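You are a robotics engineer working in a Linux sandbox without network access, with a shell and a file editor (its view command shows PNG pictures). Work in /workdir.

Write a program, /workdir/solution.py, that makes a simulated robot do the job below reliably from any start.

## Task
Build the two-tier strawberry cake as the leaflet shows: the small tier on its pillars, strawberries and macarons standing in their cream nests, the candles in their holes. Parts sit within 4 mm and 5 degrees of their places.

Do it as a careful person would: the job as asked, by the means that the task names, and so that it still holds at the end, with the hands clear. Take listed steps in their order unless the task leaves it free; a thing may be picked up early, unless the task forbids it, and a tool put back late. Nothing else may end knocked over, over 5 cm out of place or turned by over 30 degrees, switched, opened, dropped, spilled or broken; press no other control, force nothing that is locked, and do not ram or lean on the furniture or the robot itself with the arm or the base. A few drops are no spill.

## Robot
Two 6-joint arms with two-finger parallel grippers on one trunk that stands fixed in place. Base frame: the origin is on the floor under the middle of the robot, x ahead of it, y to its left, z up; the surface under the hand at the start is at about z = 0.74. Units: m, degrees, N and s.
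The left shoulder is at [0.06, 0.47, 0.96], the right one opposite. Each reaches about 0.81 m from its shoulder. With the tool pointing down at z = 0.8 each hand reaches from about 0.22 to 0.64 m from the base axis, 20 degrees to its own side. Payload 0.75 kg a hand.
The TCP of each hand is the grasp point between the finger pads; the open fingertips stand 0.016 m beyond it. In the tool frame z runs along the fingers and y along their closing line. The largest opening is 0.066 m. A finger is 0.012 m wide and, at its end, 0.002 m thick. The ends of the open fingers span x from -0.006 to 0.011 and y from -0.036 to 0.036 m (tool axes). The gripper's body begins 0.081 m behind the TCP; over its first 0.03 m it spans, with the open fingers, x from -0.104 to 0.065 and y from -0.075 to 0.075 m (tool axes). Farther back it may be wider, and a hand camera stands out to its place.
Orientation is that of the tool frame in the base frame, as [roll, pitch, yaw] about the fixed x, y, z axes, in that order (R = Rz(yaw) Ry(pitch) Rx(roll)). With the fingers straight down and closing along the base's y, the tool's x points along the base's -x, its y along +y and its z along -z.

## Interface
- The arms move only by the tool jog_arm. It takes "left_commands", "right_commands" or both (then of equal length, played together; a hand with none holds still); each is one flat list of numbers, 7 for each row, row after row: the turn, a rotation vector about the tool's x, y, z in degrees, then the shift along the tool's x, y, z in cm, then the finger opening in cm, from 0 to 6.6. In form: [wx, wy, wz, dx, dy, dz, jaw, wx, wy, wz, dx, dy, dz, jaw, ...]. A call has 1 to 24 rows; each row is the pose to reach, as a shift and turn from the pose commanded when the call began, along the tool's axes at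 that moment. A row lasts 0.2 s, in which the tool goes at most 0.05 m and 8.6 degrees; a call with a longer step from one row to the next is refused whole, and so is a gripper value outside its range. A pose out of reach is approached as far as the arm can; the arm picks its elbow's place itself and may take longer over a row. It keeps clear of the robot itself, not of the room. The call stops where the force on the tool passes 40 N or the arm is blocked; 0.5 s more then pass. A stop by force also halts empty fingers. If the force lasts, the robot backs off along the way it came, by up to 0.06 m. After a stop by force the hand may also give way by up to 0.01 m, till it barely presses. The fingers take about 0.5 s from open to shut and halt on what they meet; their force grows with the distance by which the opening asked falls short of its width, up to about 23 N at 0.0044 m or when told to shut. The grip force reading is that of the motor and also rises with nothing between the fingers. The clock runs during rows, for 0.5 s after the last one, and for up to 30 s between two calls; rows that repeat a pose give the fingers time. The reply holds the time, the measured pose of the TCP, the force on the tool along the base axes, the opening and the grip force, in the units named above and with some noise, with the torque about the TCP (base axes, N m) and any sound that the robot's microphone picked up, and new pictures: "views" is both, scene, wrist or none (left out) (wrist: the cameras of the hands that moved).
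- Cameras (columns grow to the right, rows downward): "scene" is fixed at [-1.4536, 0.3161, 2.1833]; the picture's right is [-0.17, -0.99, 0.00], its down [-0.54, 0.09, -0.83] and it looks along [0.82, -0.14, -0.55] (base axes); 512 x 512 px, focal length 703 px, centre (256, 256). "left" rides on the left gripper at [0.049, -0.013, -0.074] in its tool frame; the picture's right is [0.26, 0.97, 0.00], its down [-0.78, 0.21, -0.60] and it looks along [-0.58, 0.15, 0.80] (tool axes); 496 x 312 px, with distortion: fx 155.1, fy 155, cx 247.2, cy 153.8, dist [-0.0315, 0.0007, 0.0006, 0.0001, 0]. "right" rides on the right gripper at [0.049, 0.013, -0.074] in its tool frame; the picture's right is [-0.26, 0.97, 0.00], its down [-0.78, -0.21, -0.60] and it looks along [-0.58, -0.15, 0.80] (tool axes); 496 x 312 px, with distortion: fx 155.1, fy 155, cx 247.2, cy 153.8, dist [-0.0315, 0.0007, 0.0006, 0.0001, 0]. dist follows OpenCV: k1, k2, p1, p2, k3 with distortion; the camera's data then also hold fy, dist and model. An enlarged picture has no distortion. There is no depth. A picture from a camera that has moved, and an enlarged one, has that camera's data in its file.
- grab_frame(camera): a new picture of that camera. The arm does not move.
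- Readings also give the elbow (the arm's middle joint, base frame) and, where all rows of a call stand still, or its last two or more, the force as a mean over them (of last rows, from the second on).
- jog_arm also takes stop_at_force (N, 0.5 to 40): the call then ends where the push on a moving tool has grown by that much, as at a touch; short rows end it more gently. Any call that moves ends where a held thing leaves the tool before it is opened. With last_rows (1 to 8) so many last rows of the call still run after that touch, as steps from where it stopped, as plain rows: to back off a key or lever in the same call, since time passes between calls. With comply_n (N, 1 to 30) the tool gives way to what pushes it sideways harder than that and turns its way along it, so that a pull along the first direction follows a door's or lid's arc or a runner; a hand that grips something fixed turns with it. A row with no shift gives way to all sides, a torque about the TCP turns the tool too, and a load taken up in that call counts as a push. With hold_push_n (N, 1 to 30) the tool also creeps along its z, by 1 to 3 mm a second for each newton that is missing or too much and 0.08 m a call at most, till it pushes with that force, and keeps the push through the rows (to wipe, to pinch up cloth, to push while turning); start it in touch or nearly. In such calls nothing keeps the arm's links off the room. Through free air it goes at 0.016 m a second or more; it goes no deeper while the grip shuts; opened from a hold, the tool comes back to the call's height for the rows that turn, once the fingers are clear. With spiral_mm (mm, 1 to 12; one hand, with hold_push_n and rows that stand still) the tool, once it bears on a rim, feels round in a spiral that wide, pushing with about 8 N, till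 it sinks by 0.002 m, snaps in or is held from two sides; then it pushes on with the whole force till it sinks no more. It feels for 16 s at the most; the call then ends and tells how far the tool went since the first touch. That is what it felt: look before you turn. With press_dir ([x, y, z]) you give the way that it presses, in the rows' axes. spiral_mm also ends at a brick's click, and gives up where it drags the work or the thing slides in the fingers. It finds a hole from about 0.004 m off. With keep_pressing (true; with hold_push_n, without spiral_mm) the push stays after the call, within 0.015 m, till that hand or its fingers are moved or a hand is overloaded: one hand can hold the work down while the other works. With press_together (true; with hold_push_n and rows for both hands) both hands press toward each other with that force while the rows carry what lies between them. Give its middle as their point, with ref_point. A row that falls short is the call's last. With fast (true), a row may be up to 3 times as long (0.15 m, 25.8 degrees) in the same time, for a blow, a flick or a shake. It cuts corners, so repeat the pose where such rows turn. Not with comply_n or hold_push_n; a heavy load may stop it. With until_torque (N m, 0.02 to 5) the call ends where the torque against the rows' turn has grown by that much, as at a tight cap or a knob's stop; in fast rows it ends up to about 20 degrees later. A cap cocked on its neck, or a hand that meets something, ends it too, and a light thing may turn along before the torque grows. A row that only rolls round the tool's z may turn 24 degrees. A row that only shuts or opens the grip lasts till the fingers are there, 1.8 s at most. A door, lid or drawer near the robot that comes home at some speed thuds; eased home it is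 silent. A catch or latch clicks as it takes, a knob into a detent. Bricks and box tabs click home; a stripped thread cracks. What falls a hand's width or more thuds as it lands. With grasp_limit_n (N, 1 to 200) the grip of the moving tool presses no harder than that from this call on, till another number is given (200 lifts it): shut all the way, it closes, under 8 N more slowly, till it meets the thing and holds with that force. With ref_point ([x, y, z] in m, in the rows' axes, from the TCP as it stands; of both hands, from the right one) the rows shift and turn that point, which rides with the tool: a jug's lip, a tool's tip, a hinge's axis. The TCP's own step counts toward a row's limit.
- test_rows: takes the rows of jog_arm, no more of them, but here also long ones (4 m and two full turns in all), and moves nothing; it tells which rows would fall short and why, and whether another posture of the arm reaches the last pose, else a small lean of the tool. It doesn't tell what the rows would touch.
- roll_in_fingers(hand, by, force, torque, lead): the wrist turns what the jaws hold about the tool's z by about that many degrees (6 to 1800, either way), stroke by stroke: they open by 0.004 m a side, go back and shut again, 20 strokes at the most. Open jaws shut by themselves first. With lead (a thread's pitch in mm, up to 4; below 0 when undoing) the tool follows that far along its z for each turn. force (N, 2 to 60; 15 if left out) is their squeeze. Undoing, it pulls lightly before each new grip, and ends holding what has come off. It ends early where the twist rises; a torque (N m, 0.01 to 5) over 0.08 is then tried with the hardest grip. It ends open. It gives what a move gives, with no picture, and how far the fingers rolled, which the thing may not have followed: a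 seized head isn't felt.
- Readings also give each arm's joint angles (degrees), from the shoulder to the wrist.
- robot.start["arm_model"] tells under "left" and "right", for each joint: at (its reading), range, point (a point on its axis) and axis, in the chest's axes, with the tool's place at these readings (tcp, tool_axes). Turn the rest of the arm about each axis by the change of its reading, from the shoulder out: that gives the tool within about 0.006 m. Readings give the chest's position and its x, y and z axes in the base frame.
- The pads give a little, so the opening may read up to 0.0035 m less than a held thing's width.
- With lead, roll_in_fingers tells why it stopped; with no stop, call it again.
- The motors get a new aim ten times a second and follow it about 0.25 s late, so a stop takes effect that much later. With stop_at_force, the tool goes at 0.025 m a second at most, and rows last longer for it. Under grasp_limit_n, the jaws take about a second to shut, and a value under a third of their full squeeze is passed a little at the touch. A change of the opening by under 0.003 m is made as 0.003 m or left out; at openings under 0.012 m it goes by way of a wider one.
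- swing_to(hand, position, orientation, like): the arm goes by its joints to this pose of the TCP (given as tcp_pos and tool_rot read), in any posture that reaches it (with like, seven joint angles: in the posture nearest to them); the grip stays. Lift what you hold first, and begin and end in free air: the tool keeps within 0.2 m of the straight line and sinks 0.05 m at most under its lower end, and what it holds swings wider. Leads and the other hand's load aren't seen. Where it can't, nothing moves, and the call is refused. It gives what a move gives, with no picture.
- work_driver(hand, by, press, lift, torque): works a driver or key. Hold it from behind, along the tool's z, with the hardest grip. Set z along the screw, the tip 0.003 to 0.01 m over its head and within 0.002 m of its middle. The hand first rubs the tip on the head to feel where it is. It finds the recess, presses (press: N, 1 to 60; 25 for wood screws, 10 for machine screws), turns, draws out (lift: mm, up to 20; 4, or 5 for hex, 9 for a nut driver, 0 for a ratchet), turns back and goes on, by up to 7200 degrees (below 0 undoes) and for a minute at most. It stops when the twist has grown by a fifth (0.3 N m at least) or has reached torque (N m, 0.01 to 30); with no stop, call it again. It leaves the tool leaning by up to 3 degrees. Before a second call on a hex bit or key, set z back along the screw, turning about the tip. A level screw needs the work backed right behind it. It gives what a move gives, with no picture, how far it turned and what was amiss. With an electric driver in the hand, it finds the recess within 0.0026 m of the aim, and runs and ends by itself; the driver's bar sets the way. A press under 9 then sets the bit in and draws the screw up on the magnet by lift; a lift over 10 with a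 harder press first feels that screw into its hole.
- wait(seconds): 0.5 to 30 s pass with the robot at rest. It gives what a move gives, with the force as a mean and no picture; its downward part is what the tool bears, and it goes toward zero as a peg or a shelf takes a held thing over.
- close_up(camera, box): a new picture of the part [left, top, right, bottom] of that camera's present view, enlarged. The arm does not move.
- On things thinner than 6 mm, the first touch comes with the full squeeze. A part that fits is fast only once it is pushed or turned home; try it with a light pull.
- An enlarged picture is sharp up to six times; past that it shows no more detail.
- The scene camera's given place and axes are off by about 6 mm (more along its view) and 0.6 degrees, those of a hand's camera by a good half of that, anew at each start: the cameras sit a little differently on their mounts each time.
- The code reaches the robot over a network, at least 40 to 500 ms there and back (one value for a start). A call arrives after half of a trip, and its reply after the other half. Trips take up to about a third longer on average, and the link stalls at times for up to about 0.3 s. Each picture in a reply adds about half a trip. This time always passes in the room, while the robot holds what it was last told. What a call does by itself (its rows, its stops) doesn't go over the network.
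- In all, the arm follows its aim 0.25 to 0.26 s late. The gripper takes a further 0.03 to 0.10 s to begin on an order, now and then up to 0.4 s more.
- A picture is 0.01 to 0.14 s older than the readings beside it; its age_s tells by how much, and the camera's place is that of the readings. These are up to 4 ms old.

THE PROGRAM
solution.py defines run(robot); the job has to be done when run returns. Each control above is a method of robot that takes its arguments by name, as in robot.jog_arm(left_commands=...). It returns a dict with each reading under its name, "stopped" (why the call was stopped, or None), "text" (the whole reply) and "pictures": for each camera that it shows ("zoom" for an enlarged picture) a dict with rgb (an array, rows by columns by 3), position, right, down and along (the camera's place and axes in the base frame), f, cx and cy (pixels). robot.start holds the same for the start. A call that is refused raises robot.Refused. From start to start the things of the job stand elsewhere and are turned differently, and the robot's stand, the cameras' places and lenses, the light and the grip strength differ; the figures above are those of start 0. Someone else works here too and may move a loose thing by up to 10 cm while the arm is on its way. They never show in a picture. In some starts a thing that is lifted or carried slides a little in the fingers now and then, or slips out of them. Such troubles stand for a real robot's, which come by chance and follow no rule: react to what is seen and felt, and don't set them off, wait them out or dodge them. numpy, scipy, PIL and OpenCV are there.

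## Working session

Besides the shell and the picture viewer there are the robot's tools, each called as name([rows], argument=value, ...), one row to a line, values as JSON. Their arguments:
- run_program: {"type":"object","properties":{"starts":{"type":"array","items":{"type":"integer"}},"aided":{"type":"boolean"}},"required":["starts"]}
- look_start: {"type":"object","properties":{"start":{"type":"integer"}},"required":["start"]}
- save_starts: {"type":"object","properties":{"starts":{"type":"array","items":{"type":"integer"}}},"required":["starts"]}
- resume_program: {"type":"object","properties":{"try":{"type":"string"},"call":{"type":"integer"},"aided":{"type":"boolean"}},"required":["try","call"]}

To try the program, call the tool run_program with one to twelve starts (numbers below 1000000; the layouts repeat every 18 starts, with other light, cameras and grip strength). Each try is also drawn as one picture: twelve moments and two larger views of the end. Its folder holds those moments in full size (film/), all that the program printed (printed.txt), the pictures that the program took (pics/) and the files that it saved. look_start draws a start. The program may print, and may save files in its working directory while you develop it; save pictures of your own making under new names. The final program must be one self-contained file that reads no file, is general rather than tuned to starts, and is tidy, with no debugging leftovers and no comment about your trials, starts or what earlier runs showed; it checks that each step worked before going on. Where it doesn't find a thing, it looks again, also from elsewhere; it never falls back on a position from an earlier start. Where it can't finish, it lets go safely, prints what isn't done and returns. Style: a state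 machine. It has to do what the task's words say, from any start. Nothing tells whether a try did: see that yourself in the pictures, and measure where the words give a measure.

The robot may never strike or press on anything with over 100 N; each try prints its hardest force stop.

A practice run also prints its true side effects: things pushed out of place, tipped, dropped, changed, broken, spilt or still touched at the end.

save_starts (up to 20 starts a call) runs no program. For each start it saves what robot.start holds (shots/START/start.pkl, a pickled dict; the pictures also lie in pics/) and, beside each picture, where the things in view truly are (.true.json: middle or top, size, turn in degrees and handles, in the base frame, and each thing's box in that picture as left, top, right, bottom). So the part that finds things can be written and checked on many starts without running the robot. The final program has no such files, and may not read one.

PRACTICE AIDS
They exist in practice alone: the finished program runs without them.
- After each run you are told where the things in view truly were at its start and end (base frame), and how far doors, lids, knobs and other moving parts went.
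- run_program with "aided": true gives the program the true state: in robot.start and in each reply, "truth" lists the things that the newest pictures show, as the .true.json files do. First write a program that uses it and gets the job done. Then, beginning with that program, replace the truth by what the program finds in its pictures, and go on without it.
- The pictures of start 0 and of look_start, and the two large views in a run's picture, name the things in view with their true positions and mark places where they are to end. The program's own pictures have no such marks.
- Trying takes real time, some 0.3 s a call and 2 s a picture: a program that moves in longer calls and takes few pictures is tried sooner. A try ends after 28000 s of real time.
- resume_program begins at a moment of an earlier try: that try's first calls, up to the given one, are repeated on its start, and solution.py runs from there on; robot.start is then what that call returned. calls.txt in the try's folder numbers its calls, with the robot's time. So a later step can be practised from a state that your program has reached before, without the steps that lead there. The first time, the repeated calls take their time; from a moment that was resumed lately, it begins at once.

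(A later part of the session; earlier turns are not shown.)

View /workdir/dev/sc0.png

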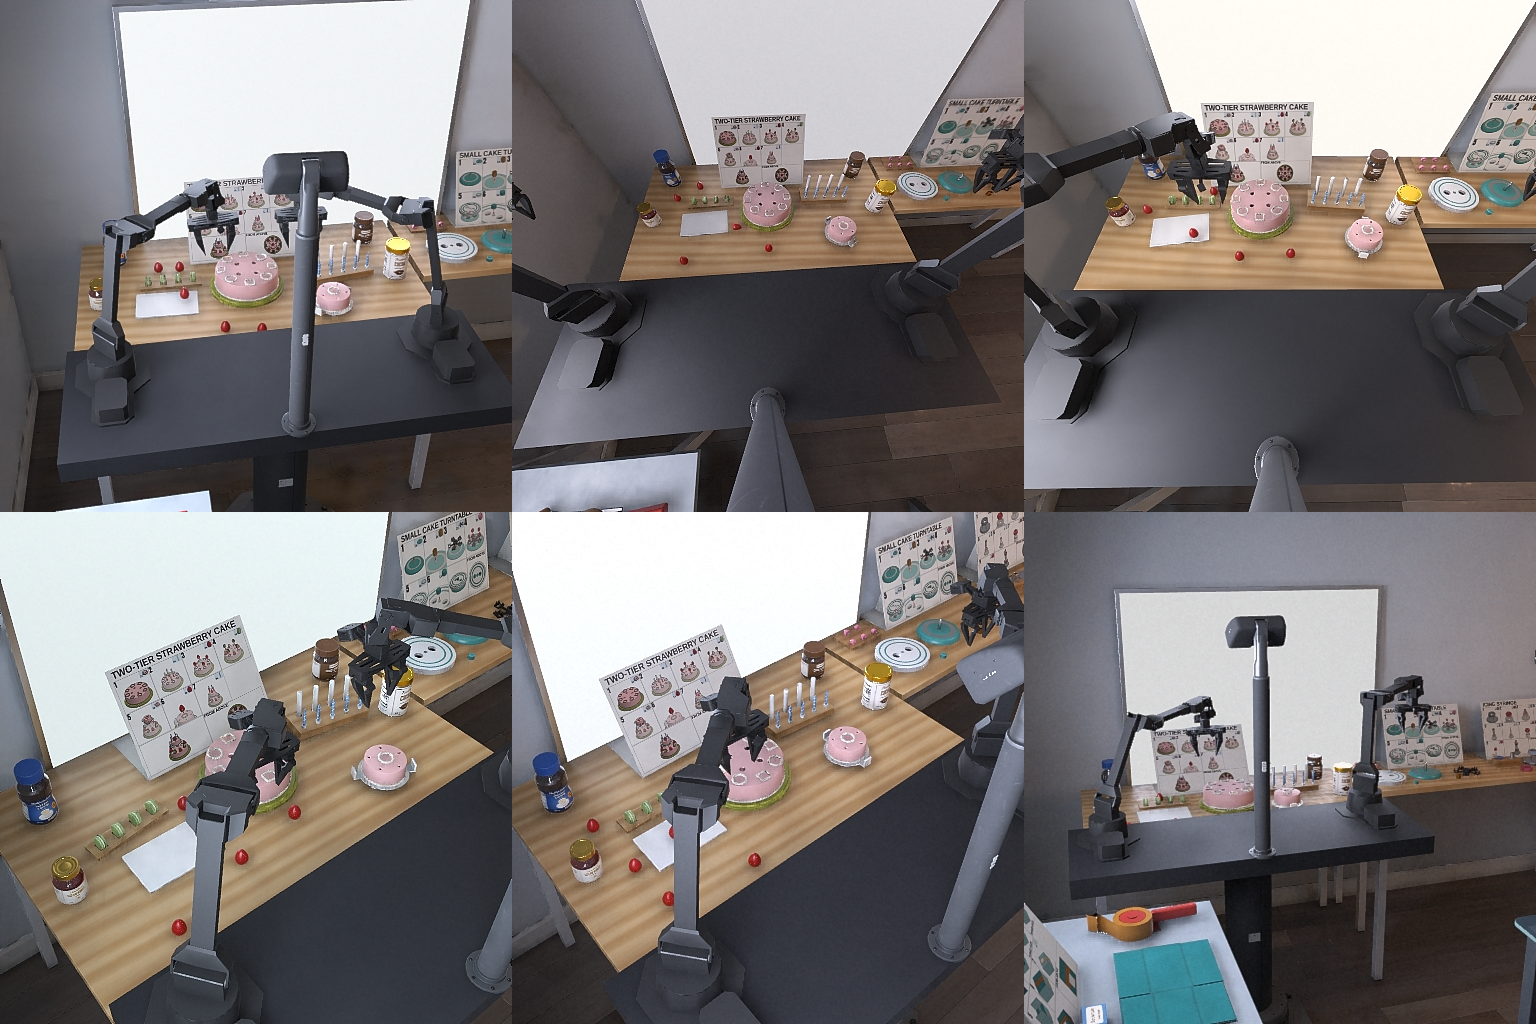

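View /workdir/dev/sc1.png

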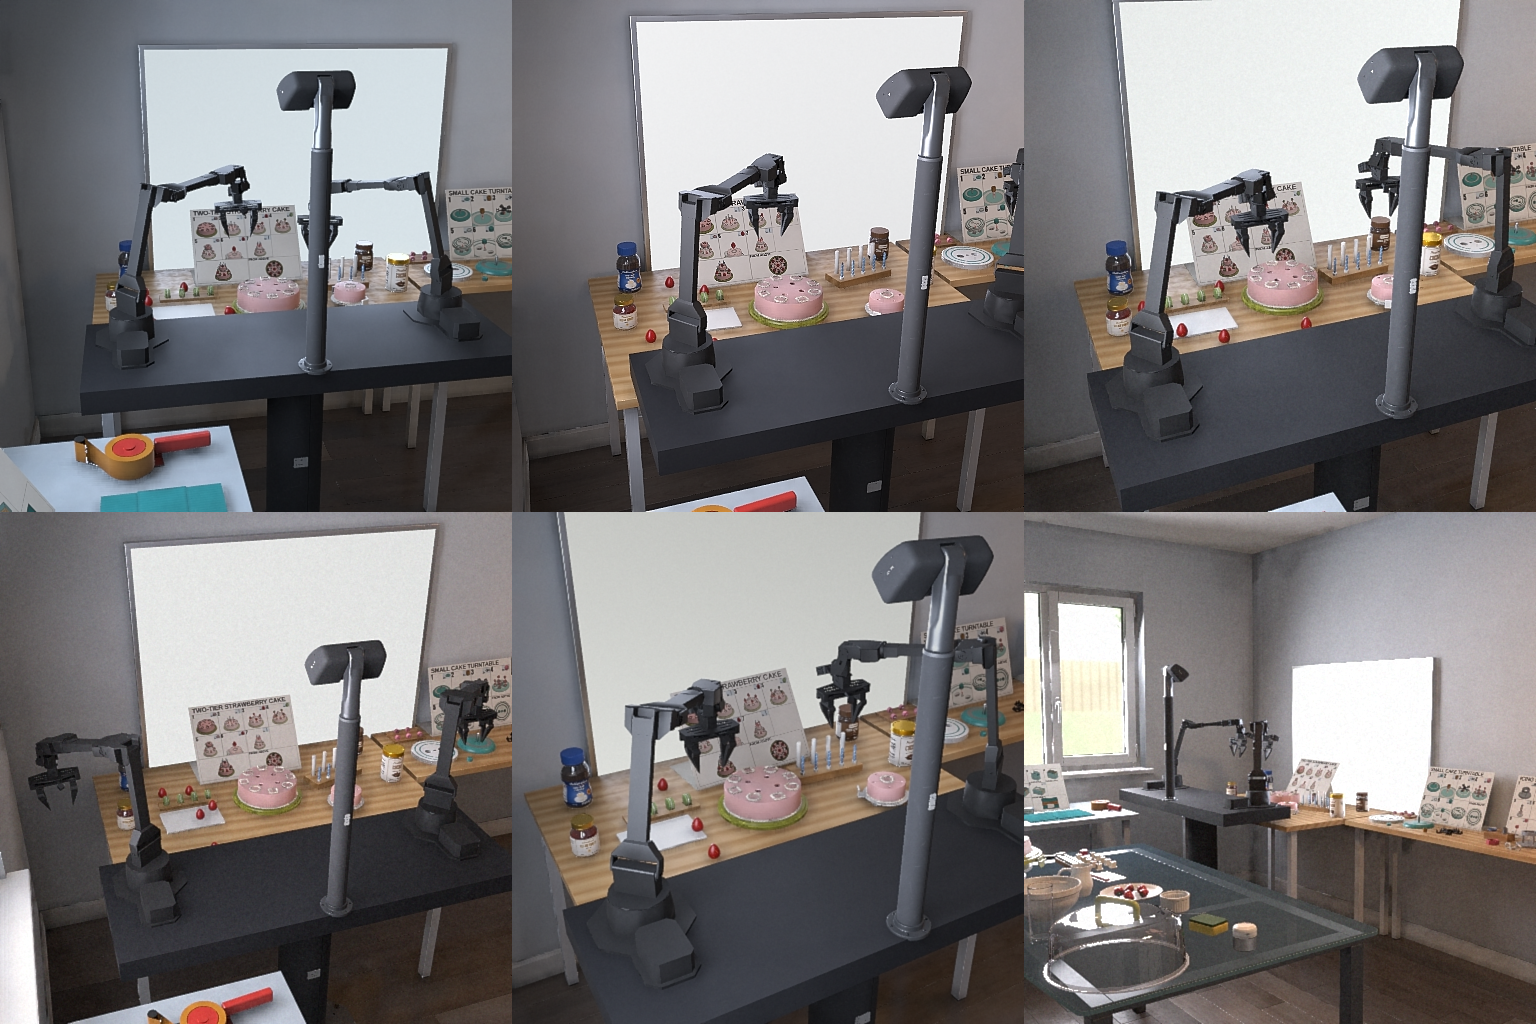

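View /workdir/dev/sc2.png

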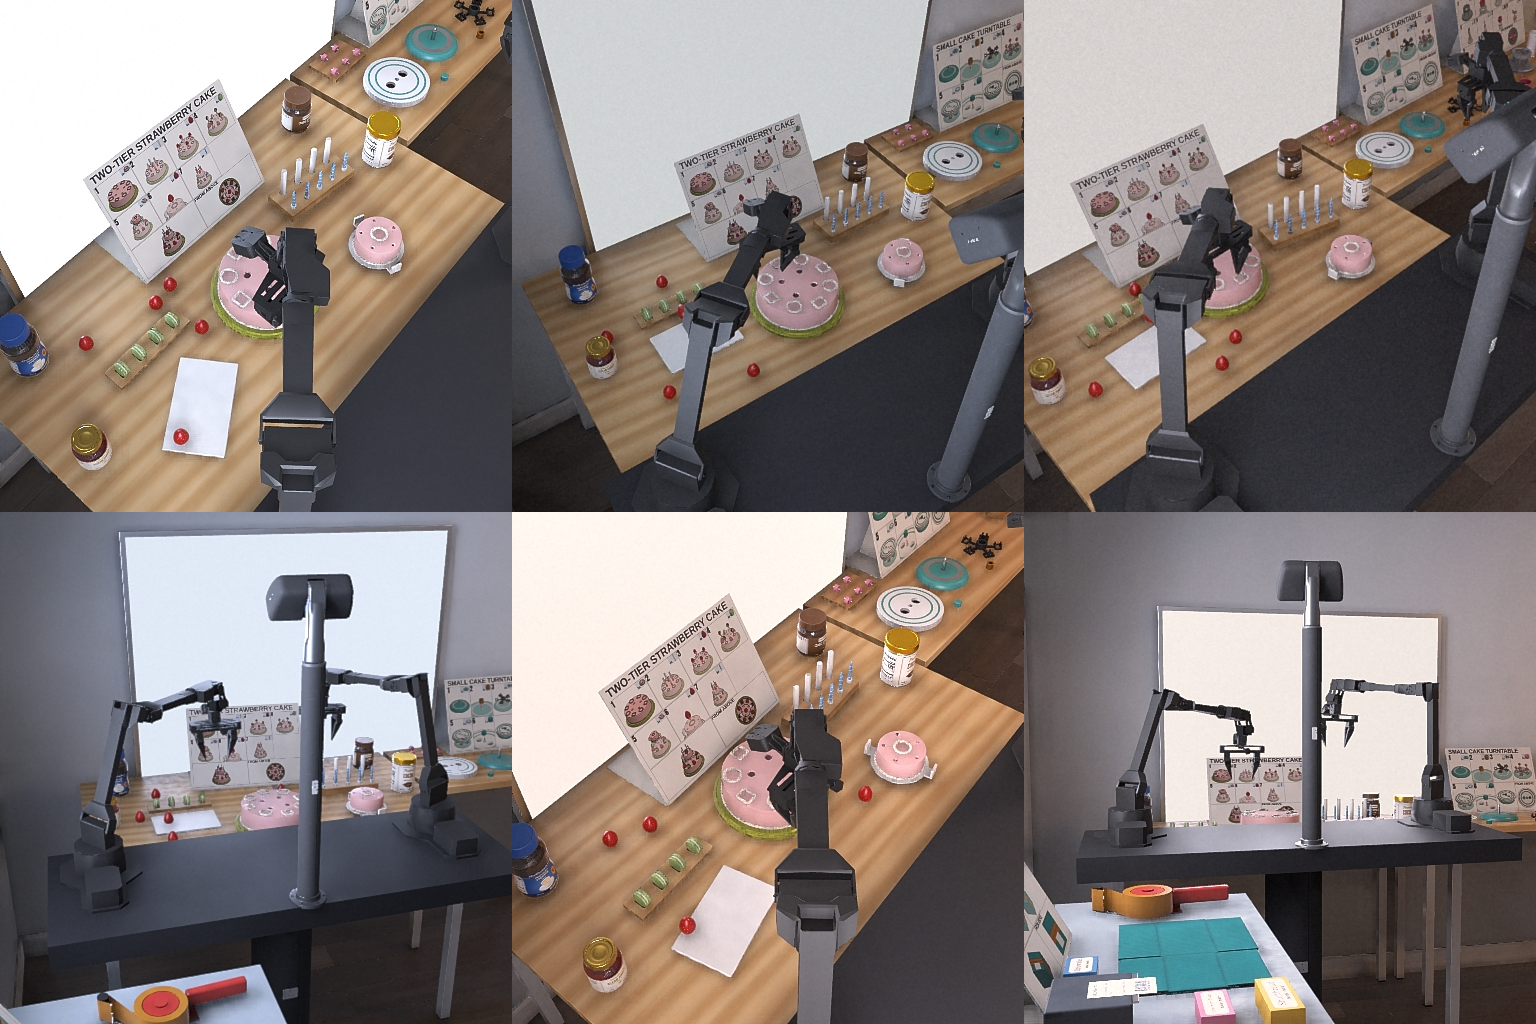

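```bash
cd /workdir; cat > dev/sum2.py <<'E'
import pickle, json, numpy as np
for s in range(18):
    th={}
    for c in ('scene','left','right'):
        for t in json.load(open(f'shots/{s}/pics/000_{c}.true.json'))['things']:
            th[(t['name'],tuple(t['centre']))]=t
    print('start',s)
    by={}
    for (n,c),t in th.items(): by.setdefault(n,[]).append(t)
    for n,l in by.items():
        print('  ',n[:12],' '.join(f"({t['centre'][0]:.3f},{t['centre'][1]:.3f},{t['centre'][2]:.3f}|{t['yaw']:.0f}{'' if t['tilt']==0 else ',T%d'%t['tilt']})" for t in (l if 'straw' in n else [l[0],l[-1]] if len(l)>1 else l)), l[0]['size'] if s<2 else '')
E
python3 dev/sum2.py
cat > solution.py <<'E'
import cv2, numpy as np
def run(robot):
    r=robot.close_up(camera='scene',box=[75,70,275,270])
    print(r['text'])
    r=robot.close_up(camera='scene',box=[80,120,190,230])
    r=robot.close_up(camera='scene',box=[160,75,270,185])
    r=robot.close_up(camera='scene',box=[120,160,230,270])
    r=robot.close_up(camera='scene',box=[335,200,425,290])
    r=robot.close_up(camera='scene',box=[260,130,360,230])
    r=robot.close_up(camera='scene',box=[100,290,200,390])
E
```

```text
start 0
   large cake t (0.545,0.018,0.781|-92) [0.26, 0.26, 0.082]
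   small cake t (0.382,-0.251,0.774|-52) [0.168, 0.134, 0.068]
   cake pillar (0.578,-0.243,0.798|-82) (0.600,-0.398,0.798|-82) [0.014, 0.014, 0.104]
   birthday can (0.525,-0.237,0.788|-82) (0.550,-0.419,0.788|-82) [0.014, 0.014, 0.081]
   hulled straw (0.284,0.009,0.759|-70) (0.505,0.239,0.767|152) (0.692,0.319,0.759|-104) (0.314,0.123,0.759|47) (0.684,0.242,0.759|104) [0.033, 0.033, 0.038]
start 1
   large cake t (0.546,-0.052,0.781|-88) [0.26, 0.26, 0.082]
   small cake t (0.380,-0.361,0.774|-150) [0.168, 0.134, 0.068]
   cake pillar (0.639,-0.255,0.798|-91) (0.637,-0.411,0.798|-91) [0.014, 0.014, 0.104]
   hulled straw (0.721,0.277,0.759|-52) (0.644,0.381,0.759|-78) (0.325,-0.043,0.759|-151) (0.289,0.304,0.759|-52) (0.445,0.088,0.754|-176,T108) [0.033, 0.033, 0.038]
   pistachio ma (0.606,0.292,0.764|-36,T90) (0.610,0.136,0.764|-36,T90) [0.036, 0.036, 0.02]
   cocoa tin (0.532,-0.570,0.804|-90) [0.086, 0.086, 0.128]
start 2
   large cake t (0.551,0.060,0.781|-89) 
   small cake t (0.417,-0.315,0.774|168) 
   cake pillar (0.634,-0.161,0.798|-94) (0.622,-0.316,0.798|-94) 
   birthday can (0.583,-0.143,0.788|-94) (0.569,-0.326,0.788|-94) 
   hulled straw (0.658,0.256,0.759|38) (0.343,0.127,0.759|118) (0.354,-0.050,0.759|96) (0.556,0.498,0.759|-2) (0.436,0.298,0.767|118) 
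start 3
   large cake t (0.560,-0.012,0.781|-91) 
   small cake t (0.352,-0.297,0.774|-117) 
   cake pillar (0.652,-0.262,0.798|-100) (0.625,-0.415,0.798|-100) 
   birthday can (0.603,-0.239,0.788|-100) (0.571,-0.420,0.788|-100) 
   hulled straw (0.354,0.166,0.759|-144) (0.511,0.184,0.767|-163) (0.284,0.386,0.759|-62) (0.578,0.177,0.759|-99) (0.385,-0.022,0.759|-114) 
start 4
   large cake t (0.527,-0.034,0.781|177) 
   small cake t (0.416,-0.325,0.774|-178) 
   cake pillar (0.662,-0.246,0.798|-95) (0.649,-0.402,0.798|-95) 
   birthday can (0.612,-0.228,0.788|-95) (0.596,-0.411,0.788|-95) 
   hulled straw (0.471,0.242,0.767|-147) (0.632,0.392,0.759|-146) (0.313,0.365,0.759|-84) (0.450,0.376,0.759|108) (0.273,0.137,0.759|-65) 
start 5
   large cake t (0.536,-0.054,0.781|-90) 
   small cake t (0.441,-0.285,0.774|1) 
   cake pillar (0.664,-0.288,0.798|-89) (0.668,-0.444,0.798|-89) 
   birthday can (0.613,-0.321,0.788|-89) 
   hulled straw (0.342,0.383,0.759|131) (0.319,-0.012,0.759|-58) (0.335,0.204,0.759|118) (0.657,0.226,0.759|-119) (0.260,0.266,0.759|-109) 
   pistachio ma (0.589,0.292,0.764|-16,T90) (0.592,0.136,0.764|-16,T90) 
start 6
   large cake t (0.434,-0.007,0.781|-93) 
   small cake t (0.430,-0.303,0.774|-157) 
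   cake pillar (0.624,-0.229,0.798|-91) (0.623,-0.385,0.798|-91) 
   birthday can (0.573,-0.215,0.788|-91) (0.571,-0.399,0.788|-91) 
   hulled straw (0.324,0.399,0.759|-176) (0.392,0.136,0.754|165,T108) (0.625,0.417,0.759|-60) (0.533,0.409,0.759|120) (0.649,0.272,0.759|12) 
start 7
   large cake t (0.461,0.056,0.781|-172) 
   small cake t (0.347,-0.235,0.774|-48) 
   cake pillar (0.634,-0.187,0.798|-78) (0.665,-0.339,0.798|-78) 
   birthday can (0.580,-0.183,0.788|-78) (0.617,-0.364,0.788|-78) 
   hulled straw (0.397,0.512,0.759|148) (0.655,0.288,0.759|-41) (0.757,0.385,0.759|-62) (0.290,0.346,0.759|141) (0.454,0.408,0.767|-158) 
start 8
   large cake t (0.546,-0.045,0.781|-90) 
   small cake t (0.399,-0.343,0.774|151) 
   cake pillar (0.628,-0.249,0.798|-84) (0.645,-0.404,0.798|-84) 
   birthday can (0.575,-0.241,0.788|-84) (0.595,-0.424,0.788|-84) 
   hulled straw (0.607,0.384,0.759|-80) (0.327,-0.028,0.759|-99) (0.415,0.314,0.767|36) (0.351,0.211,0.759|-53) (0.656,0.127,0.759|30) 
start 9
   large cake t (0.545,-0.058,0.781|-96) 
   small cake t (0.410,-0.318,0.774|160) 
   cake pillar (0.607,-0.270,0.798|-74) (0.651,-0.420,0.798|-74) 
   birthday can (0.553,-0.271,0.788|-74) (0.605,-0.448,0.788|-74) 
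   hulled straw (0.656,0.215,0.759|81) (0.514,0.162,0.767|97) (0.472,0.219,0.767|117) (0.671,0.315,0.759|-42) 
   pistachio ma (0.596,0.315,0.764|-30,T90) (0.595,0.263,0.764|-30,T90) 
start 10
   large cake t (0.494,-0.039,0.781|-89) 
   small cake t (0.361,-0.377,0.774|63) 
   cake pillar (0.618,-0.233,0.798|-93) (0.610,-0.389,0.798|-93) 
   birthday can (0.567,-0.216,0.788|-93) (0.557,-0.400,0.788|-93) 
   hulled straw (0.731,0.175,0.759|67) (0.458,0.180,0.767|85) (0.449,0.367,0.767|130) (0.730,0.254,0.759|-70) (0.331,0.189,0.759|-128) 
start 11
   large cake t (0.530,-0.061,0.781|-90) 
   small cake t (0.373,-0.322,0.774|73) 
   cake pillar (0.602,-0.249,0.798|-78) (0.623,-0.351,0.798|-78) 
   birthday can (0.548,-0.246,0.788|-78) (0.567,-0.336,0.788|-78) 
   hulled straw (0.319,0.036,0.759|71) (0.698,0.210,0.759|-111) (0.325,-0.088,0.759|-177) (0.472,0.076,0.754|-7,T108) (0.400,0.405,0.759|-145) 
   pistachio ma (0.612,0.307,0.764|-14,T90) (0.602,0.204,0.764|-16,T90) 
start 12
   large cake t (0.493,-0.005,0.781|-89) 
   small cake t (0.364,-0.268,0.774|158) 
   cake pillar (0.635,-0.244,0.798|-97) (0.616,-0.398,0.798|-97) 
   birthday can (0.585,-0.223,0.788|-97) (0.562,-0.406,0.788|-97) 
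   hulled straw (0.671,0.133,0.759|89) (0.397,0.384,0.767|81) (0.662,0.190,0.759|171) (0.539,0.168,0.759|166) (0.707,0.364,0.759|68) 
start 13
   large cake t (0.431,-0.062,0.781|-176) 
   small cake t (0.374,-0.380,0.774|135) 
   cake pillar (0.634,-0.305,0.798|-88) (0.639,-0.461,0.798|-88) 
   birthday can (0.581,-0.293,0.788|-88) (0.588,-0.477,0.788|-88) 
   hulled straw (0.297,0.163,0.759|88) (0.687,0.219,0.759|-130) (0.590,0.427,0.759|-46) (0.557,0.221,0.759|143,T68) (0.353,0.367,0.759|114) 
start 14
   large cake t (0.534,0.006,0.781|-88) 
   small cake t (0.348,-0.299,0.774|98) 
   cake pillar (0.593,-0.228,0.798|-101) (0.563,-0.381,0.798|-101) 
   birthday can (0.544,-0.205,0.788|-101) (0.510,-0.385,0.788|-101) 
   hulled straw (0.444,0.443,0.759|-146) (0.349,0.107,0.759|157) (0.654,0.195,0.759|21) (0.553,0.219,0.757|88,T83) (0.307,0.183,0.759|-57) 
start 15
   large cake t (0.384,-0.096,0.781|-171) 
   small cake t (0.400,-0.421,0.774|-166) 
   cake pillar (0.621,-0.344,0.798|-90) (0.621,-0.500,0.798|-90) 
   birthday can (0.569,-0.330,0.788|-90) (0.569,-0.514,0.788|-90) 
   hulled straw (0.474,0.235,0.767|100) (0.525,0.321,0.759|87) (0.616,-0.188,0.759|-144) (0.695,0.247,0.759|-127) (0.349,0.242,0.759|-13) 
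start 16
   large cake t (0.545,-0.058,0.781|-89) 
   small cake t (0.363,-0.309,0.774|10) 
   cake pillar (0.644,-0.279,0.798|-86) (0.653,-0.435,0.798|-86) 
   birthday can (0.594,-0.314,0.788|-86) (0.602,-0.452,0.788|-86) 
   hulled straw (0.459,0.309,0.767|-8) (0.690,0.180,0.759|-94) (0.373,-0.180,0.759|24) (0.359,0.092,0.759|176) (0.730,0.259,0.759|-94) 
   pistachio ma (0.569,0.322,0.764|-23,T90) 
start 17
   large cake t (0.525,-0.039,0.781|-174) 
   small cake t (0.391,-0.410,0.774|159) 
   cake pillar (0.651,-0.289,0.798|-101) (0.621,-0.442,0.798|-101) 
   birthday can (0.602,-0.265,0.788|-101) (0.567,-0.446,0.788|-101) 
   hulled straw (0.297,0.306,0.759|103) (0.344,-0.081,0.759|137) (0.278,0.176,0.759|74) (0.503,0.166,0.767|-142) 
   pistachio ma (0.609,0.314,0.764|-16,T90) 
```

run_program(starts=[12], aided=true)

```text
start 12: the program ran to its end; ended at 1 s after 7 calls; force stops 0; side effects: none; picture: runs/003_start12/film.png
truly, at the start (base frame, m): large cake tier middle [0.493, -0.005, 0.781], turned -89.0 degrees; small cake tier middle [0.364, -0.268, 0.774], turned 158.0 degrees; cake pillar middle [0.635, -0.244, 0.798], turned -97.0 degrees; cake pillar middle [0.629, -0.295, 0.798], turned -97.0 degrees; cake pillar middle [0.622, -0.347, 0.798], turned -97.0 degrees; cake pillar middle [0.616, -0.398, 0.798], turned -97.0 degrees; birthday candle middle [0.585, -0.223, 0.788], turned -97.0 degrees; birthday candle middle [0.58, -0.269, 0.788], turned -97.0 degrees; birthday candle middle [0.574, -0.314, 0.788], turned -97.0 degrees; birthday candle middle [0.568, -0.36, 0.788], turned -97.0 degrees; birthday candle middle [0.562, -0.406, 0.788], turned -97.0 degrees; hulled strawberry middle [0.671, 0.133,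 0.759], turned 89.0 degrees; hulled strawberry middle [0.397, 0.384, 0.767], turned 81.0 degrees; hulled strawberry middle [0.662, 0.19, 0.759], turned 171.0 degrees; hulled strawberry middle [0.539, 0.168, 0.759], turned 166.0 degrees; hulled strawberry middle [0.707, 0.364, 0.759], turned 68.0 degrees
truly, at the end (base frame, m): large cake tier middle [0.493, -0.005, 0.781], turned -89.0 degrees; small cake tier middle [0.364, -0.268, 0.774], turned 158.0 degrees; cake pillar middle [0.635, -0.244, 0.798], turned -97.0 degrees; cake pillar middle [0.629, -0.295, 0.798], turned -97.0 degrees; cake pillar middle [0.622, -0.347, 0.798], turned -97.0 degrees; cake pillar middle [0.616, -0.398, 0.798], turned -97.0 degrees; birthday candle middle [0.585, -0.223, 0.788], turned -97.0 degrees; birthday candle middle [0.58, -0.269, 0.788], turned -97.0 degrees; birthday candle middle [0.574, -0.314, 0.788], turned -97.0 degrees; birthday candle middle [0.568, -0.36, 0.788], turned -97.0 degrees; birthday candle middle [0.562, -0.406, 0.788], turned -97.0 degrees; hulled strawberry middle [0.671, 0.133, 0.759], turned 89.0 degrees; hulled strawberry middle [0.397, 0.384, 0.767], turned 81.0 degrees; hulled strawberry middle [0.662, 0.19, 0.759], turned 171.0 degrees; hulled strawberry middle [0.539, 0.168, 0.759], turned 166.0 degrees; hulled strawberry middle [0.707, 0.364, 0.759], turned 68.0 degrees
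2.56 times; it has an f, cx and cy of its own
```

```bash
cd /workdir; ls -R runs/003_start12; cat runs/003_start12/calls.txt; python3 -c "
import cv2,glob
for f in sorted(glob.glob('runs/003_start12/pics/*.png')): print(f,cv2.imread(f).shape)"
```

```text
runs/003_start12:
calls.txt
film
film.png
pics
printed.txt
solution.py

runs/003_start12/film:
00_0s.png
01_0s.png
02_0s.png
03_0s.png
04_0s.png
05_0s.png
06_1s.png
07_1s.png
08_1s.png
09_1s.png
10_1s.png
11_1s.png

runs/003_start12/pics:
000_left.json
000_left.png
000_right.json
000_right.png
000_scene.json
000_scene.png
001_zoom.json
001_zoom.png
002_zoom.json
002_zoom.png
003_zoom.json
003_zoom.png
004_zoom.json
004_zoom.png
005_zoom.json
005_zoom.png
006_zoom.json
006_zoom.png
007_zoom.json
007_zoom.png
1 0.1 s close_up
2 0.2 s close_up
3 0.2 s close_up
4 0.4 s close_up
5 0.5 s close_up
6 0.6 s close_up
7 0.7 s close_up
runs/003_start12/pics/000_left.png (312, 496, 3)
runs/003_start12/pics/000_right.png (312, 496, 3)
runs/003_start12/pics/000_scene.png (512, 512, 3)
runs/003_start12/pics/001_zoom.png (512, 512, 3)
runs/003_start12/pics/002_zoom.png (512, 512, 3)
runs/003_start12/pics/003_zoom.png (512, 512, 3)
runs/003_start12/pics/004_zoom.png (512, 512, 3)
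runs/003_start12/pics/005_zoom.png (512, 512, 3)
runs/003_start12/pics/006_zoom.png (512, 512, 3)
runs/003_start12/pics/007_zoom.png (512, 512, 3)
```

View /workdir/runs/003_start12/film.png

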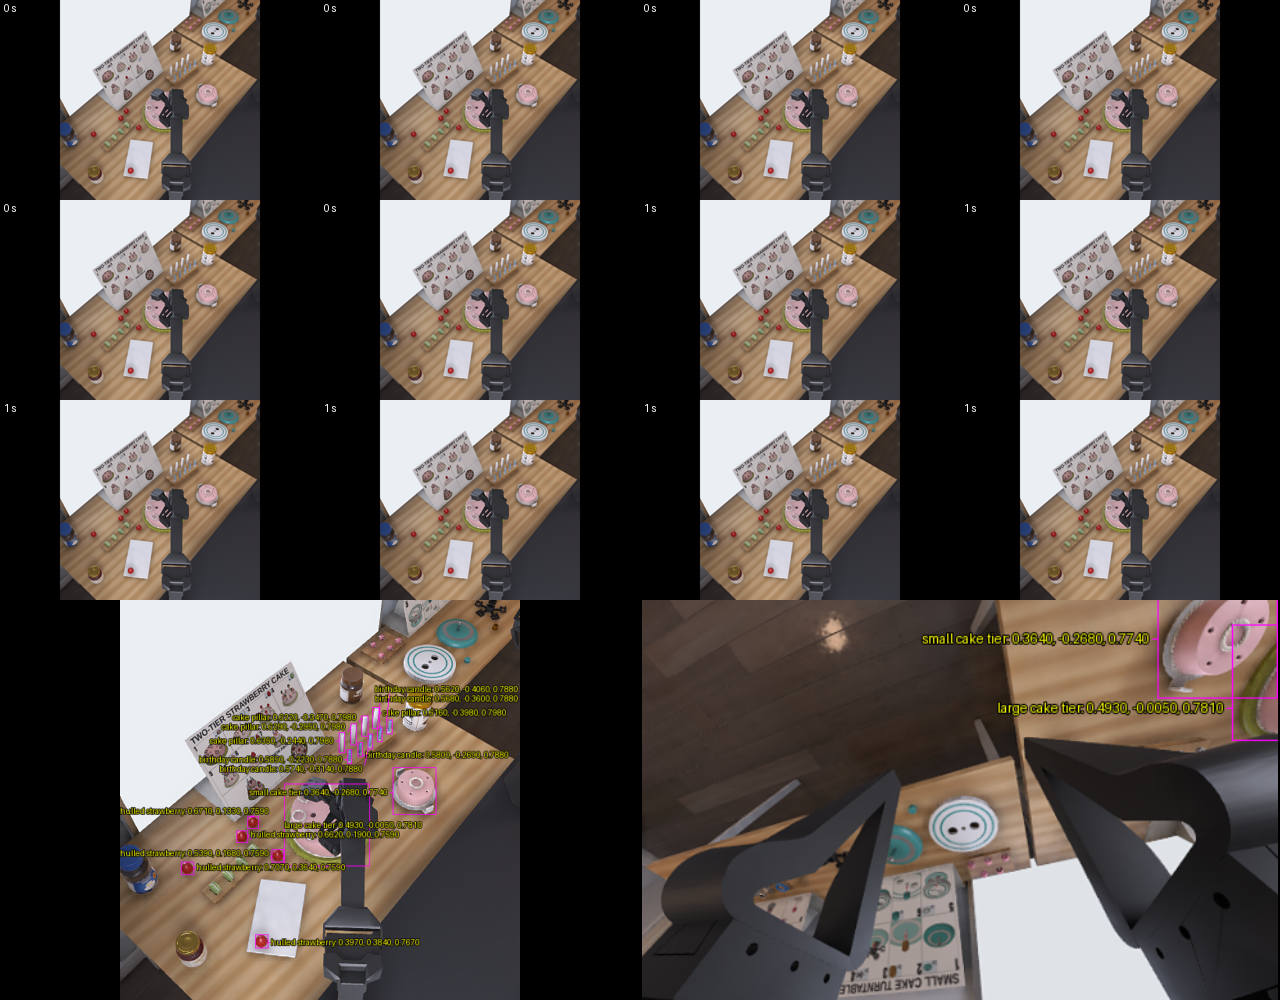

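```bash
cd /workdir; cat > dev/mont.py <<'E'
import sys, cv2, numpy as np
def mont(ims,cols,out,size=None):
    if size: ims=[cv2.resize(i,None,fx=size/max(i.shape[:2]),fy=size/max(i.shape[:2]),interpolation=cv2.INTER_AREA if size<max(i.shape[:2]) else cv2.INTER_CUBIC) for i in ims]
    h=max(i.shape[0] for i in ims); w=max(i.shape[1] for i in ims)
    rows=(len(ims)+cols-1)//cols
    M=np.zeros((rows*h,cols*w,3),np.uint8)
    for k,i in enumerate(ims): M[k//cols*h:k//cols*h+i.shape[0],k%cols*w:k%cols*w+i.shape[1]]=i
    cv2.imwrite(out,M)
if __name__=='__main__':
    cols=int(sys.argv[1]); size=int(sys.argv[2]); ims=[]
    for f in sys.argv[3:]:
        i=cv2.imread(f); cv2.putText(i,f.split('/')[-1][:-4],(3,12),0,0.45,(0,255,255),1); ims.append(i)
    mont(ims,cols,'dev/m.png',size or None)
E
python3 dev/mont.py 3 0 runs/003_start12/pics/00[2-7]_zoom.png
```

```text
(no output)
```

View /workdir/dev/m.png

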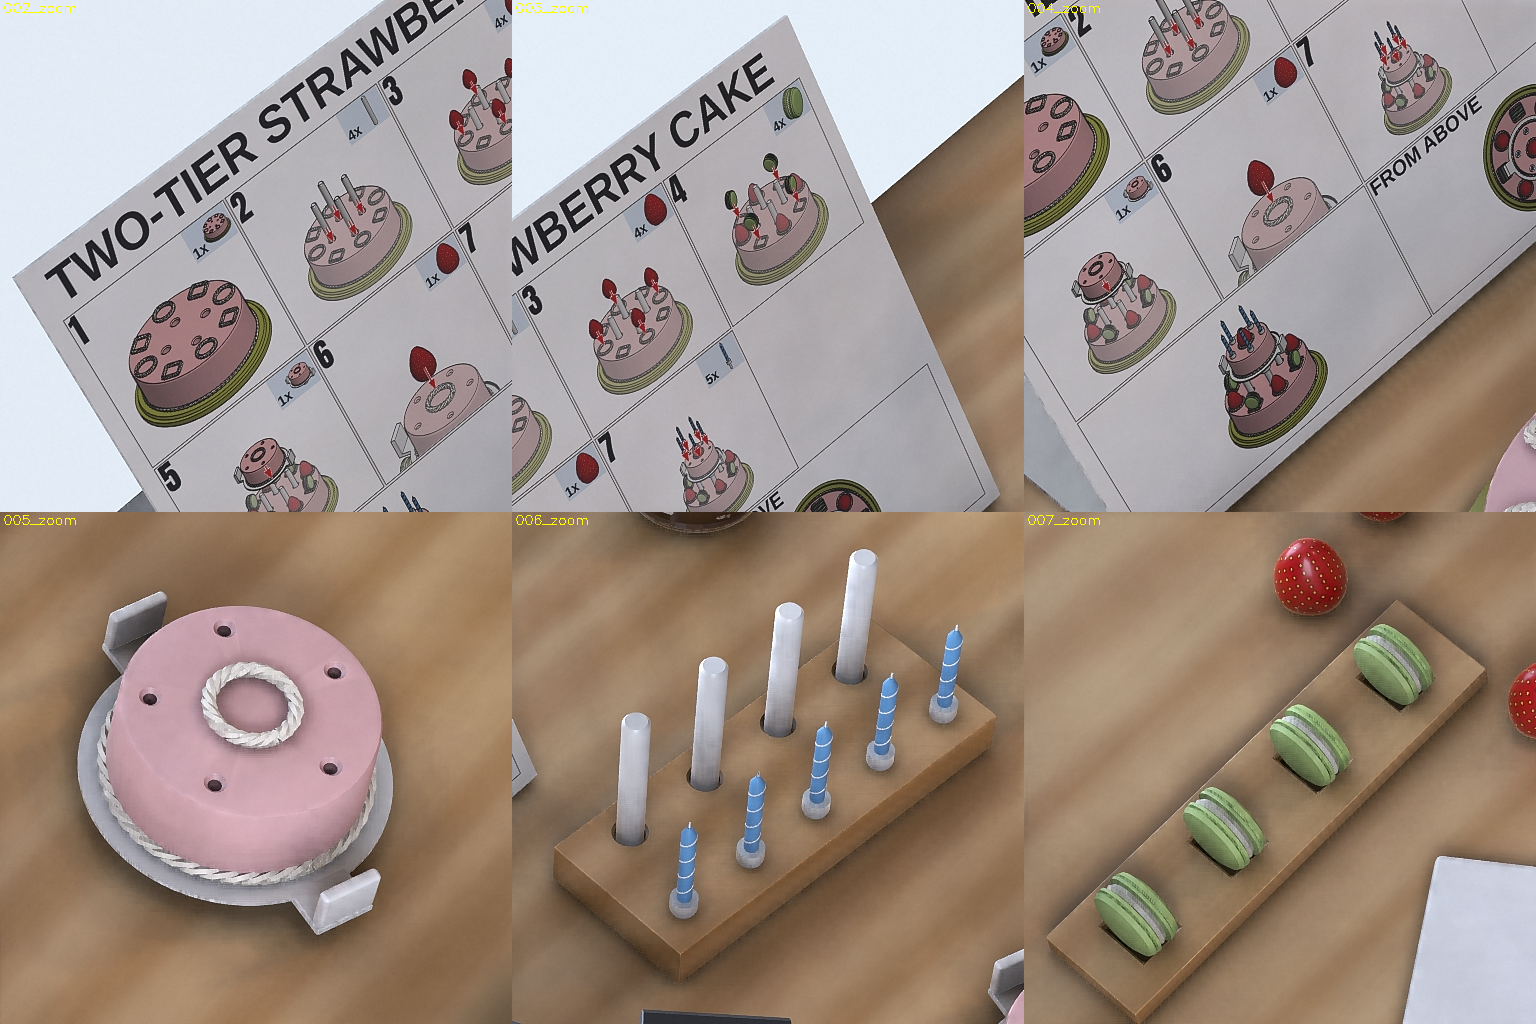

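```bash
cd /workdir; cat > dev/base.py <<'E'
import numpy as np, cv2, pickle, os, sys
from scipy.spatial.transform import Rotation as Rot
np.set_printoptions(precision=4,suppress=True,linewidth=200)
def rpy(a): return Rot.from_euler('xyz',a,degrees=True).as_matrix()
def rv(v): return Rot.from_rotvec(v,degrees=True).as_matrix()
def logR(R): return Rot.from_matrix(R).as_rotvec(degrees=True)
DOWN=np.diag([-1.,1,-1])
def tool(yaw=0,pitch=0,roll=0):
    # yaw: heading of camera; pitch>0: fingers point forward
    return rv([0,0,yaw])@rv([0,-pitch,0])@rv([roll,0,0])@DOWN
class Rec:
    def __init__(s,robot):
        s.r=robot; s.log=[('start',{},robot.start)]; s.last=robot.start; s.start=robot.start; s.Refused=robot.Refused
    def __getattr__(s,n):
        def f(**k):
            r=getattr(s.r,n)(**k); s.log.append((n,k,r))
            if 'left_tcp_pos' in r: s.last=r
            return r
        return f
    def save(s,name='log.pkl'): pickle.dump(s.log,open(name,'wb'))
class Arm:
    def __init__(s,rb,h):
        s.rb=rb; s.h=h; s.cp,s.cR=s.pose(); s.jaw=6.6
    def pose(s):
        r=s.rb.last; return np.array(r[s.h+'_tcp_pos']),rpy(r[s.h+'_tool_rot'])
    def go(s,p,R=None,jaw=None,step=0.04,hold=1,**kw):
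        p=np.array(p,float); R=s.cR if R is None else R
        if jaw is not None: s.jaw=jaw
        d=s.cR.T@(p-s.cp); w=logR(s.cR.T@R)
        n=max(1,int(np.ceil(max(np.linalg.norm(d)/step,np.linalg.norm(w)/8))))
        if n+hold>24:
            s.go((s.cp+p)/2,s.cR@rv(w/2),step=step,hold=0); return s.go(p,R,step=step,hold=hold,**kw)
        rows=[]
        for i in list(range(1,n+1))+[n]*hold: rows+=[*(w*i/n),*(d*100*i/n),s.jaw]
        r=s.rb.jog_arm(**{s.h+'_commands':[float(x) for x in rows]},**kw)
        s.cp,s.cR=p,R
        if r['stopped']: print('STOP',r['stopped'])
        return r
    def err(s):
        p,R=s.pose(); return (p-s.cp)*1000, logR(R@s.cR.T)
def proj(pic,P):
    d=np.asarray(P,float)-pic['position']; x=d@pic['right']/(d@pic['along']); y=d@pic['down']/(d@pic['along'])
    if 'dist' in pic and pic['dist'] is not None:
        k=pic['dist']; r2=x*x+y*y; f=1+k[0]*r2+k[1]*r2*r2
        x,y=x*f+2*k[2]*x*y+k[3]*(r2+2*x*x),y*f+k[2]*(r2+2*y*y)+2*k[3]*x*y
    return np.stack([pic['cx']+pic['f']*x,pic['cy']+pic.get('fy',pic['f'])*y],-1)
def zoom(rb,h,pic,P,half):
    u=proj(pic,P); u=np.clip(u,half,[496-half,312-half])
    return rb.close_up(camera=h,box=[int(u[0]-half),int(u[1]-half),int(u[0]+half),int(u[1]+half)])
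E
cat > solution.py <<'E'
import sys,os,time
print(os.getcwd(),os.listdir('.'))
sys.path.insert(0,'/workdir/dev')
from base import *
def run(robot):
    rb=Rec(robot); L=Arm(rb,'left'); R=Arm(rb,'right')
    t=time.time()
    r=L.go([0.55,0.0,1.0],tool(0,40),views='wrist'); print(r['text']); print(L.err(),time.time()-t)
    pic=r['pictures']['left']
    for b in ([0,0,496,312],[120,30,376,286],[130,40,250,160],[250,40,370,160],[130,150,250,270],[250,150,370,270]):
        r=rb.close_up(camera='left',box=b); z=r['pictures']['zoom']; print({k:(v if k!='rgb' else v.shape) for k,v in z.items()},time.time()-t)
    print(r['text'])
    r=L.go([0.50,0.0,0.95],tool(0,-30),views='wrist'); print(L.err())
    pic=r['pictures']['left']
    zoom(rb,'left',pic,[0.493,-0.005,0.82],110)
    r=L.go([0.55,0.0,0.92],tool(0,0),views='wrist'); print(L.err())
    pic=r['pictures']['left']
    zoom(rb,'left',pic,[0.493,-0.005,0.82],110)
    print(r.keys(), r.get('truth'))
    rb.save()
E
```

```text
(no output)
```

run_program(starts=[12], aided=true)

```text
start 12: the program ran to its end; ended at 6 s after 11 calls; force stops 0; side effects: none; picture: runs/004_start12/film.png
truly, at the start (base frame, m): large cake tier middle [0.493, -0.005, 0.781], turned -89.0 degrees; small cake tier middle [0.364, -0.268, 0.774], turned 158.0 degrees; cake pillar middle [0.635, -0.244, 0.798], turned -97.0 degrees; cake pillar middle [0.629, -0.295, 0.798], turned -97.0 degrees; cake pillar middle [0.622, -0.347, 0.798], turned -97.0 degrees; cake pillar middle [0.616, -0.398, 0.798], turned -97.0 degrees; birthday candle middle [0.585, -0.223, 0.788], turned -97.0 degrees; birthday candle middle [0.58, -0.269, 0.788], turned -97.0 degrees; birthday candle middle [0.574, -0.314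, 0.788], turned -97.0 degrees; birthday candle middle [0.568, -0.36, 0.788], turned -97.0 degrees; birthday candle middle [0.562, -0.406, 0.788], turned -97.0 degrees; hulled strawberry middle [0.671, 0.133, 0.759], turned 89.0 degrees; hulled strawberry middle [0.397, 0.384, 0.767], turned 81.0 degrees; hulled strawberry middle [0.662, 0.19, 0.759], turned 171.0 degrees; hulled strawberry middle [0.539, 0.168, 0.759], turned 166.0 degrees; hulled strawberry middle [0.707, 0.364, 0.759], turned 68.0 degrees
truly, at the end (base frame, m): large cake tier middle [0.493, -0.005, 0.781], turned -89.0 degrees; small cake tier middle [0.364, -0.268, 0.774], turned 158.0 degrees; cake pillar middle [0.635, -0.244, 0.798], turned -97.0 degrees; cake pillar middle [0.629, -0.295, 0.798], turned -97.0 degrees; cake pillar middle [0.622, -0.347, 0.798], turned -97.0 degrees; cake pillar middle [0.616, -0.398, 0.798], turned -97.0 degrees; birthday candle middle [0.58, -0.269, 0.788], turned -97.0 degrees; birthday candle middle [0.574, -0.314, 0.788], turned -97.0 degrees; birthday candle middle [0.568, -0.36, 0.788], turned -97.0 degrees; birthday candle middle [0.562, -0.406, 0.788], turned -97.0 degrees; hulled strawberry middle [0.671, 0.133, 0.759], turned 89.0 degrees; hulled strawberry middle [0.397, 0.384, 0.767], turned 81.0 degrees; hulled strawberry middle [0.662, 0.19, 0.759], turned 171.0 degrees; hulled strawberry middle [0.539, 0.168, 0.759], turned 166.0 degrees; hulled strawberry middle [0.707, 0.364, 0.759], turned 68.0 degrees; pistachio macaron middle [0.597, 0.358, 0.764], turned -16.0 degrees
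', 'right_joint angles', 'right_elbow', "left joints allow a turn about the tool's z of", 'chest position', 'chest axes', 'truth', 'pictures']) [{'name': 'large cake tier', 'centre': [0.493, -0.005, 0.781], 'size': [0.26, 0.26, 0.082], 'yaw': -89.0, 'tilt': 0, 'foot_top_z': [0.74, 0.822]}, {'name': 'small cake tier', 'centre': [0.364, -0.268, 0.774], 'size': [0.168, 0.134, 0.068], 'yaw': 158.0, 'tilt': 0, 'foot_top_z': [0.74, 0.808]}, {'name': 'cake pillar', 'centre': [0.635, -0.244, 0.798], 'size': [0.014, 0.014, 0.104], 'yaw': -97.0, 'tilt': 0, 'foot_top_z': [0.746, 0.85]}, {'name': 'cake pillar', 'centre': [0.629, -0.295, 0.798], 'size': [0.014, 0.014, 0.104], 'yaw': -97.0, 'tilt': 0, 'foot_top_z': [0.746, 0.85]}, {'name': 'cake pillar', 'centre': [0.622, -0.347, 0.798], 'size': [0.014, 0.014, 0.104], 'yaw': -97.0, 'tilt': 0, 'foot_top_z': [0.746, 0.85]}, {'name': 'cake pillar', 'centre': [0.616, -0.398, 0.798], 'size': [0.014, 0.014, 0.104], 'yaw': -97.0, 'tilt': 0, 'foot_top_z': [0.746, 0.85]}, {'name': 'birthday candle', 'centre': [0.585, -0.223, 0.788], 'size': [0.014, 0.014, 0.081], 'yaw': -97.0, 'tilt': 0, 'foot_top_z': [0.748, 0.829]}, {'name': 'birthday candle', 'centre': [0.58, -0.269, 0.788], 'size': [0.014, 0.014, 0.081], 'yaw': -97.0, 'tilt': 0, 'foot_top_z': [0.748, 0.829]}, {'name': 'birthday candle', 'centre': [0.574, -0.314, 0.788], 'size': [0.014, 0.014, 0.081], 'yaw': -97.0, 'tilt': 0, 'foot_top_z': [0.748, 0.829]}, {'name': 'birthday candle', 'centre': [0.568, -0.36, 0.788], 'size': [0.014, 0.014, 0.081], 'yaw': -97.0, 'tilt': 0, 'foot_top_z': [0.748, 0.829]}, {'name': 'birthday candle', 'centre': [0.562, -0.406, 0.788], 'size': [0.014, 0.014, 0.081], 'yaw': -97.0, 'tilt': 0, 'foot_top_z': [0.748, 0.829]}, {'name': 'hulled strawberry', 'centre': [0.671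, 0.133, 0.759], 'size': [0.033, 0.033, 0.038], 'yaw': 89.0, 'tilt': 0, 'foot_top_z': [0.74, 0.778]}, {'name': 'hulled strawberry', 'centre': [0.397, 0.384, 0.767], 'size': [0.033, 0.033, 0.038], 'yaw': 81.0, 'tilt': 0, 'foot_top_z': [0.748, 0.786]}, {'name': 'hulled strawberry', 'centre': [0.662, 0.19, 0.759], 'size': [0.033, 0.033, 0.038], 'yaw': 171.0, 'tilt': 0, 'foot_top_z': [0.74, 0.778]}, {'name': 'hulled strawberry', 'centre': [0.539, 0.168, 0.759], 'size': [0.033, 0.033, 0.038], 'yaw': 166.0, 'tilt': 0, 'foot_top_z': [0.74, 0.778]}, {'name': 'hulled strawberry', 'centre': [0.707, 0.364, 0.759], 'size': [0.033, 0.033, 0.038], 'yaw': 68.0, 'tilt': 0, 'foot_top_z': [0.74, 0.778]}]
```

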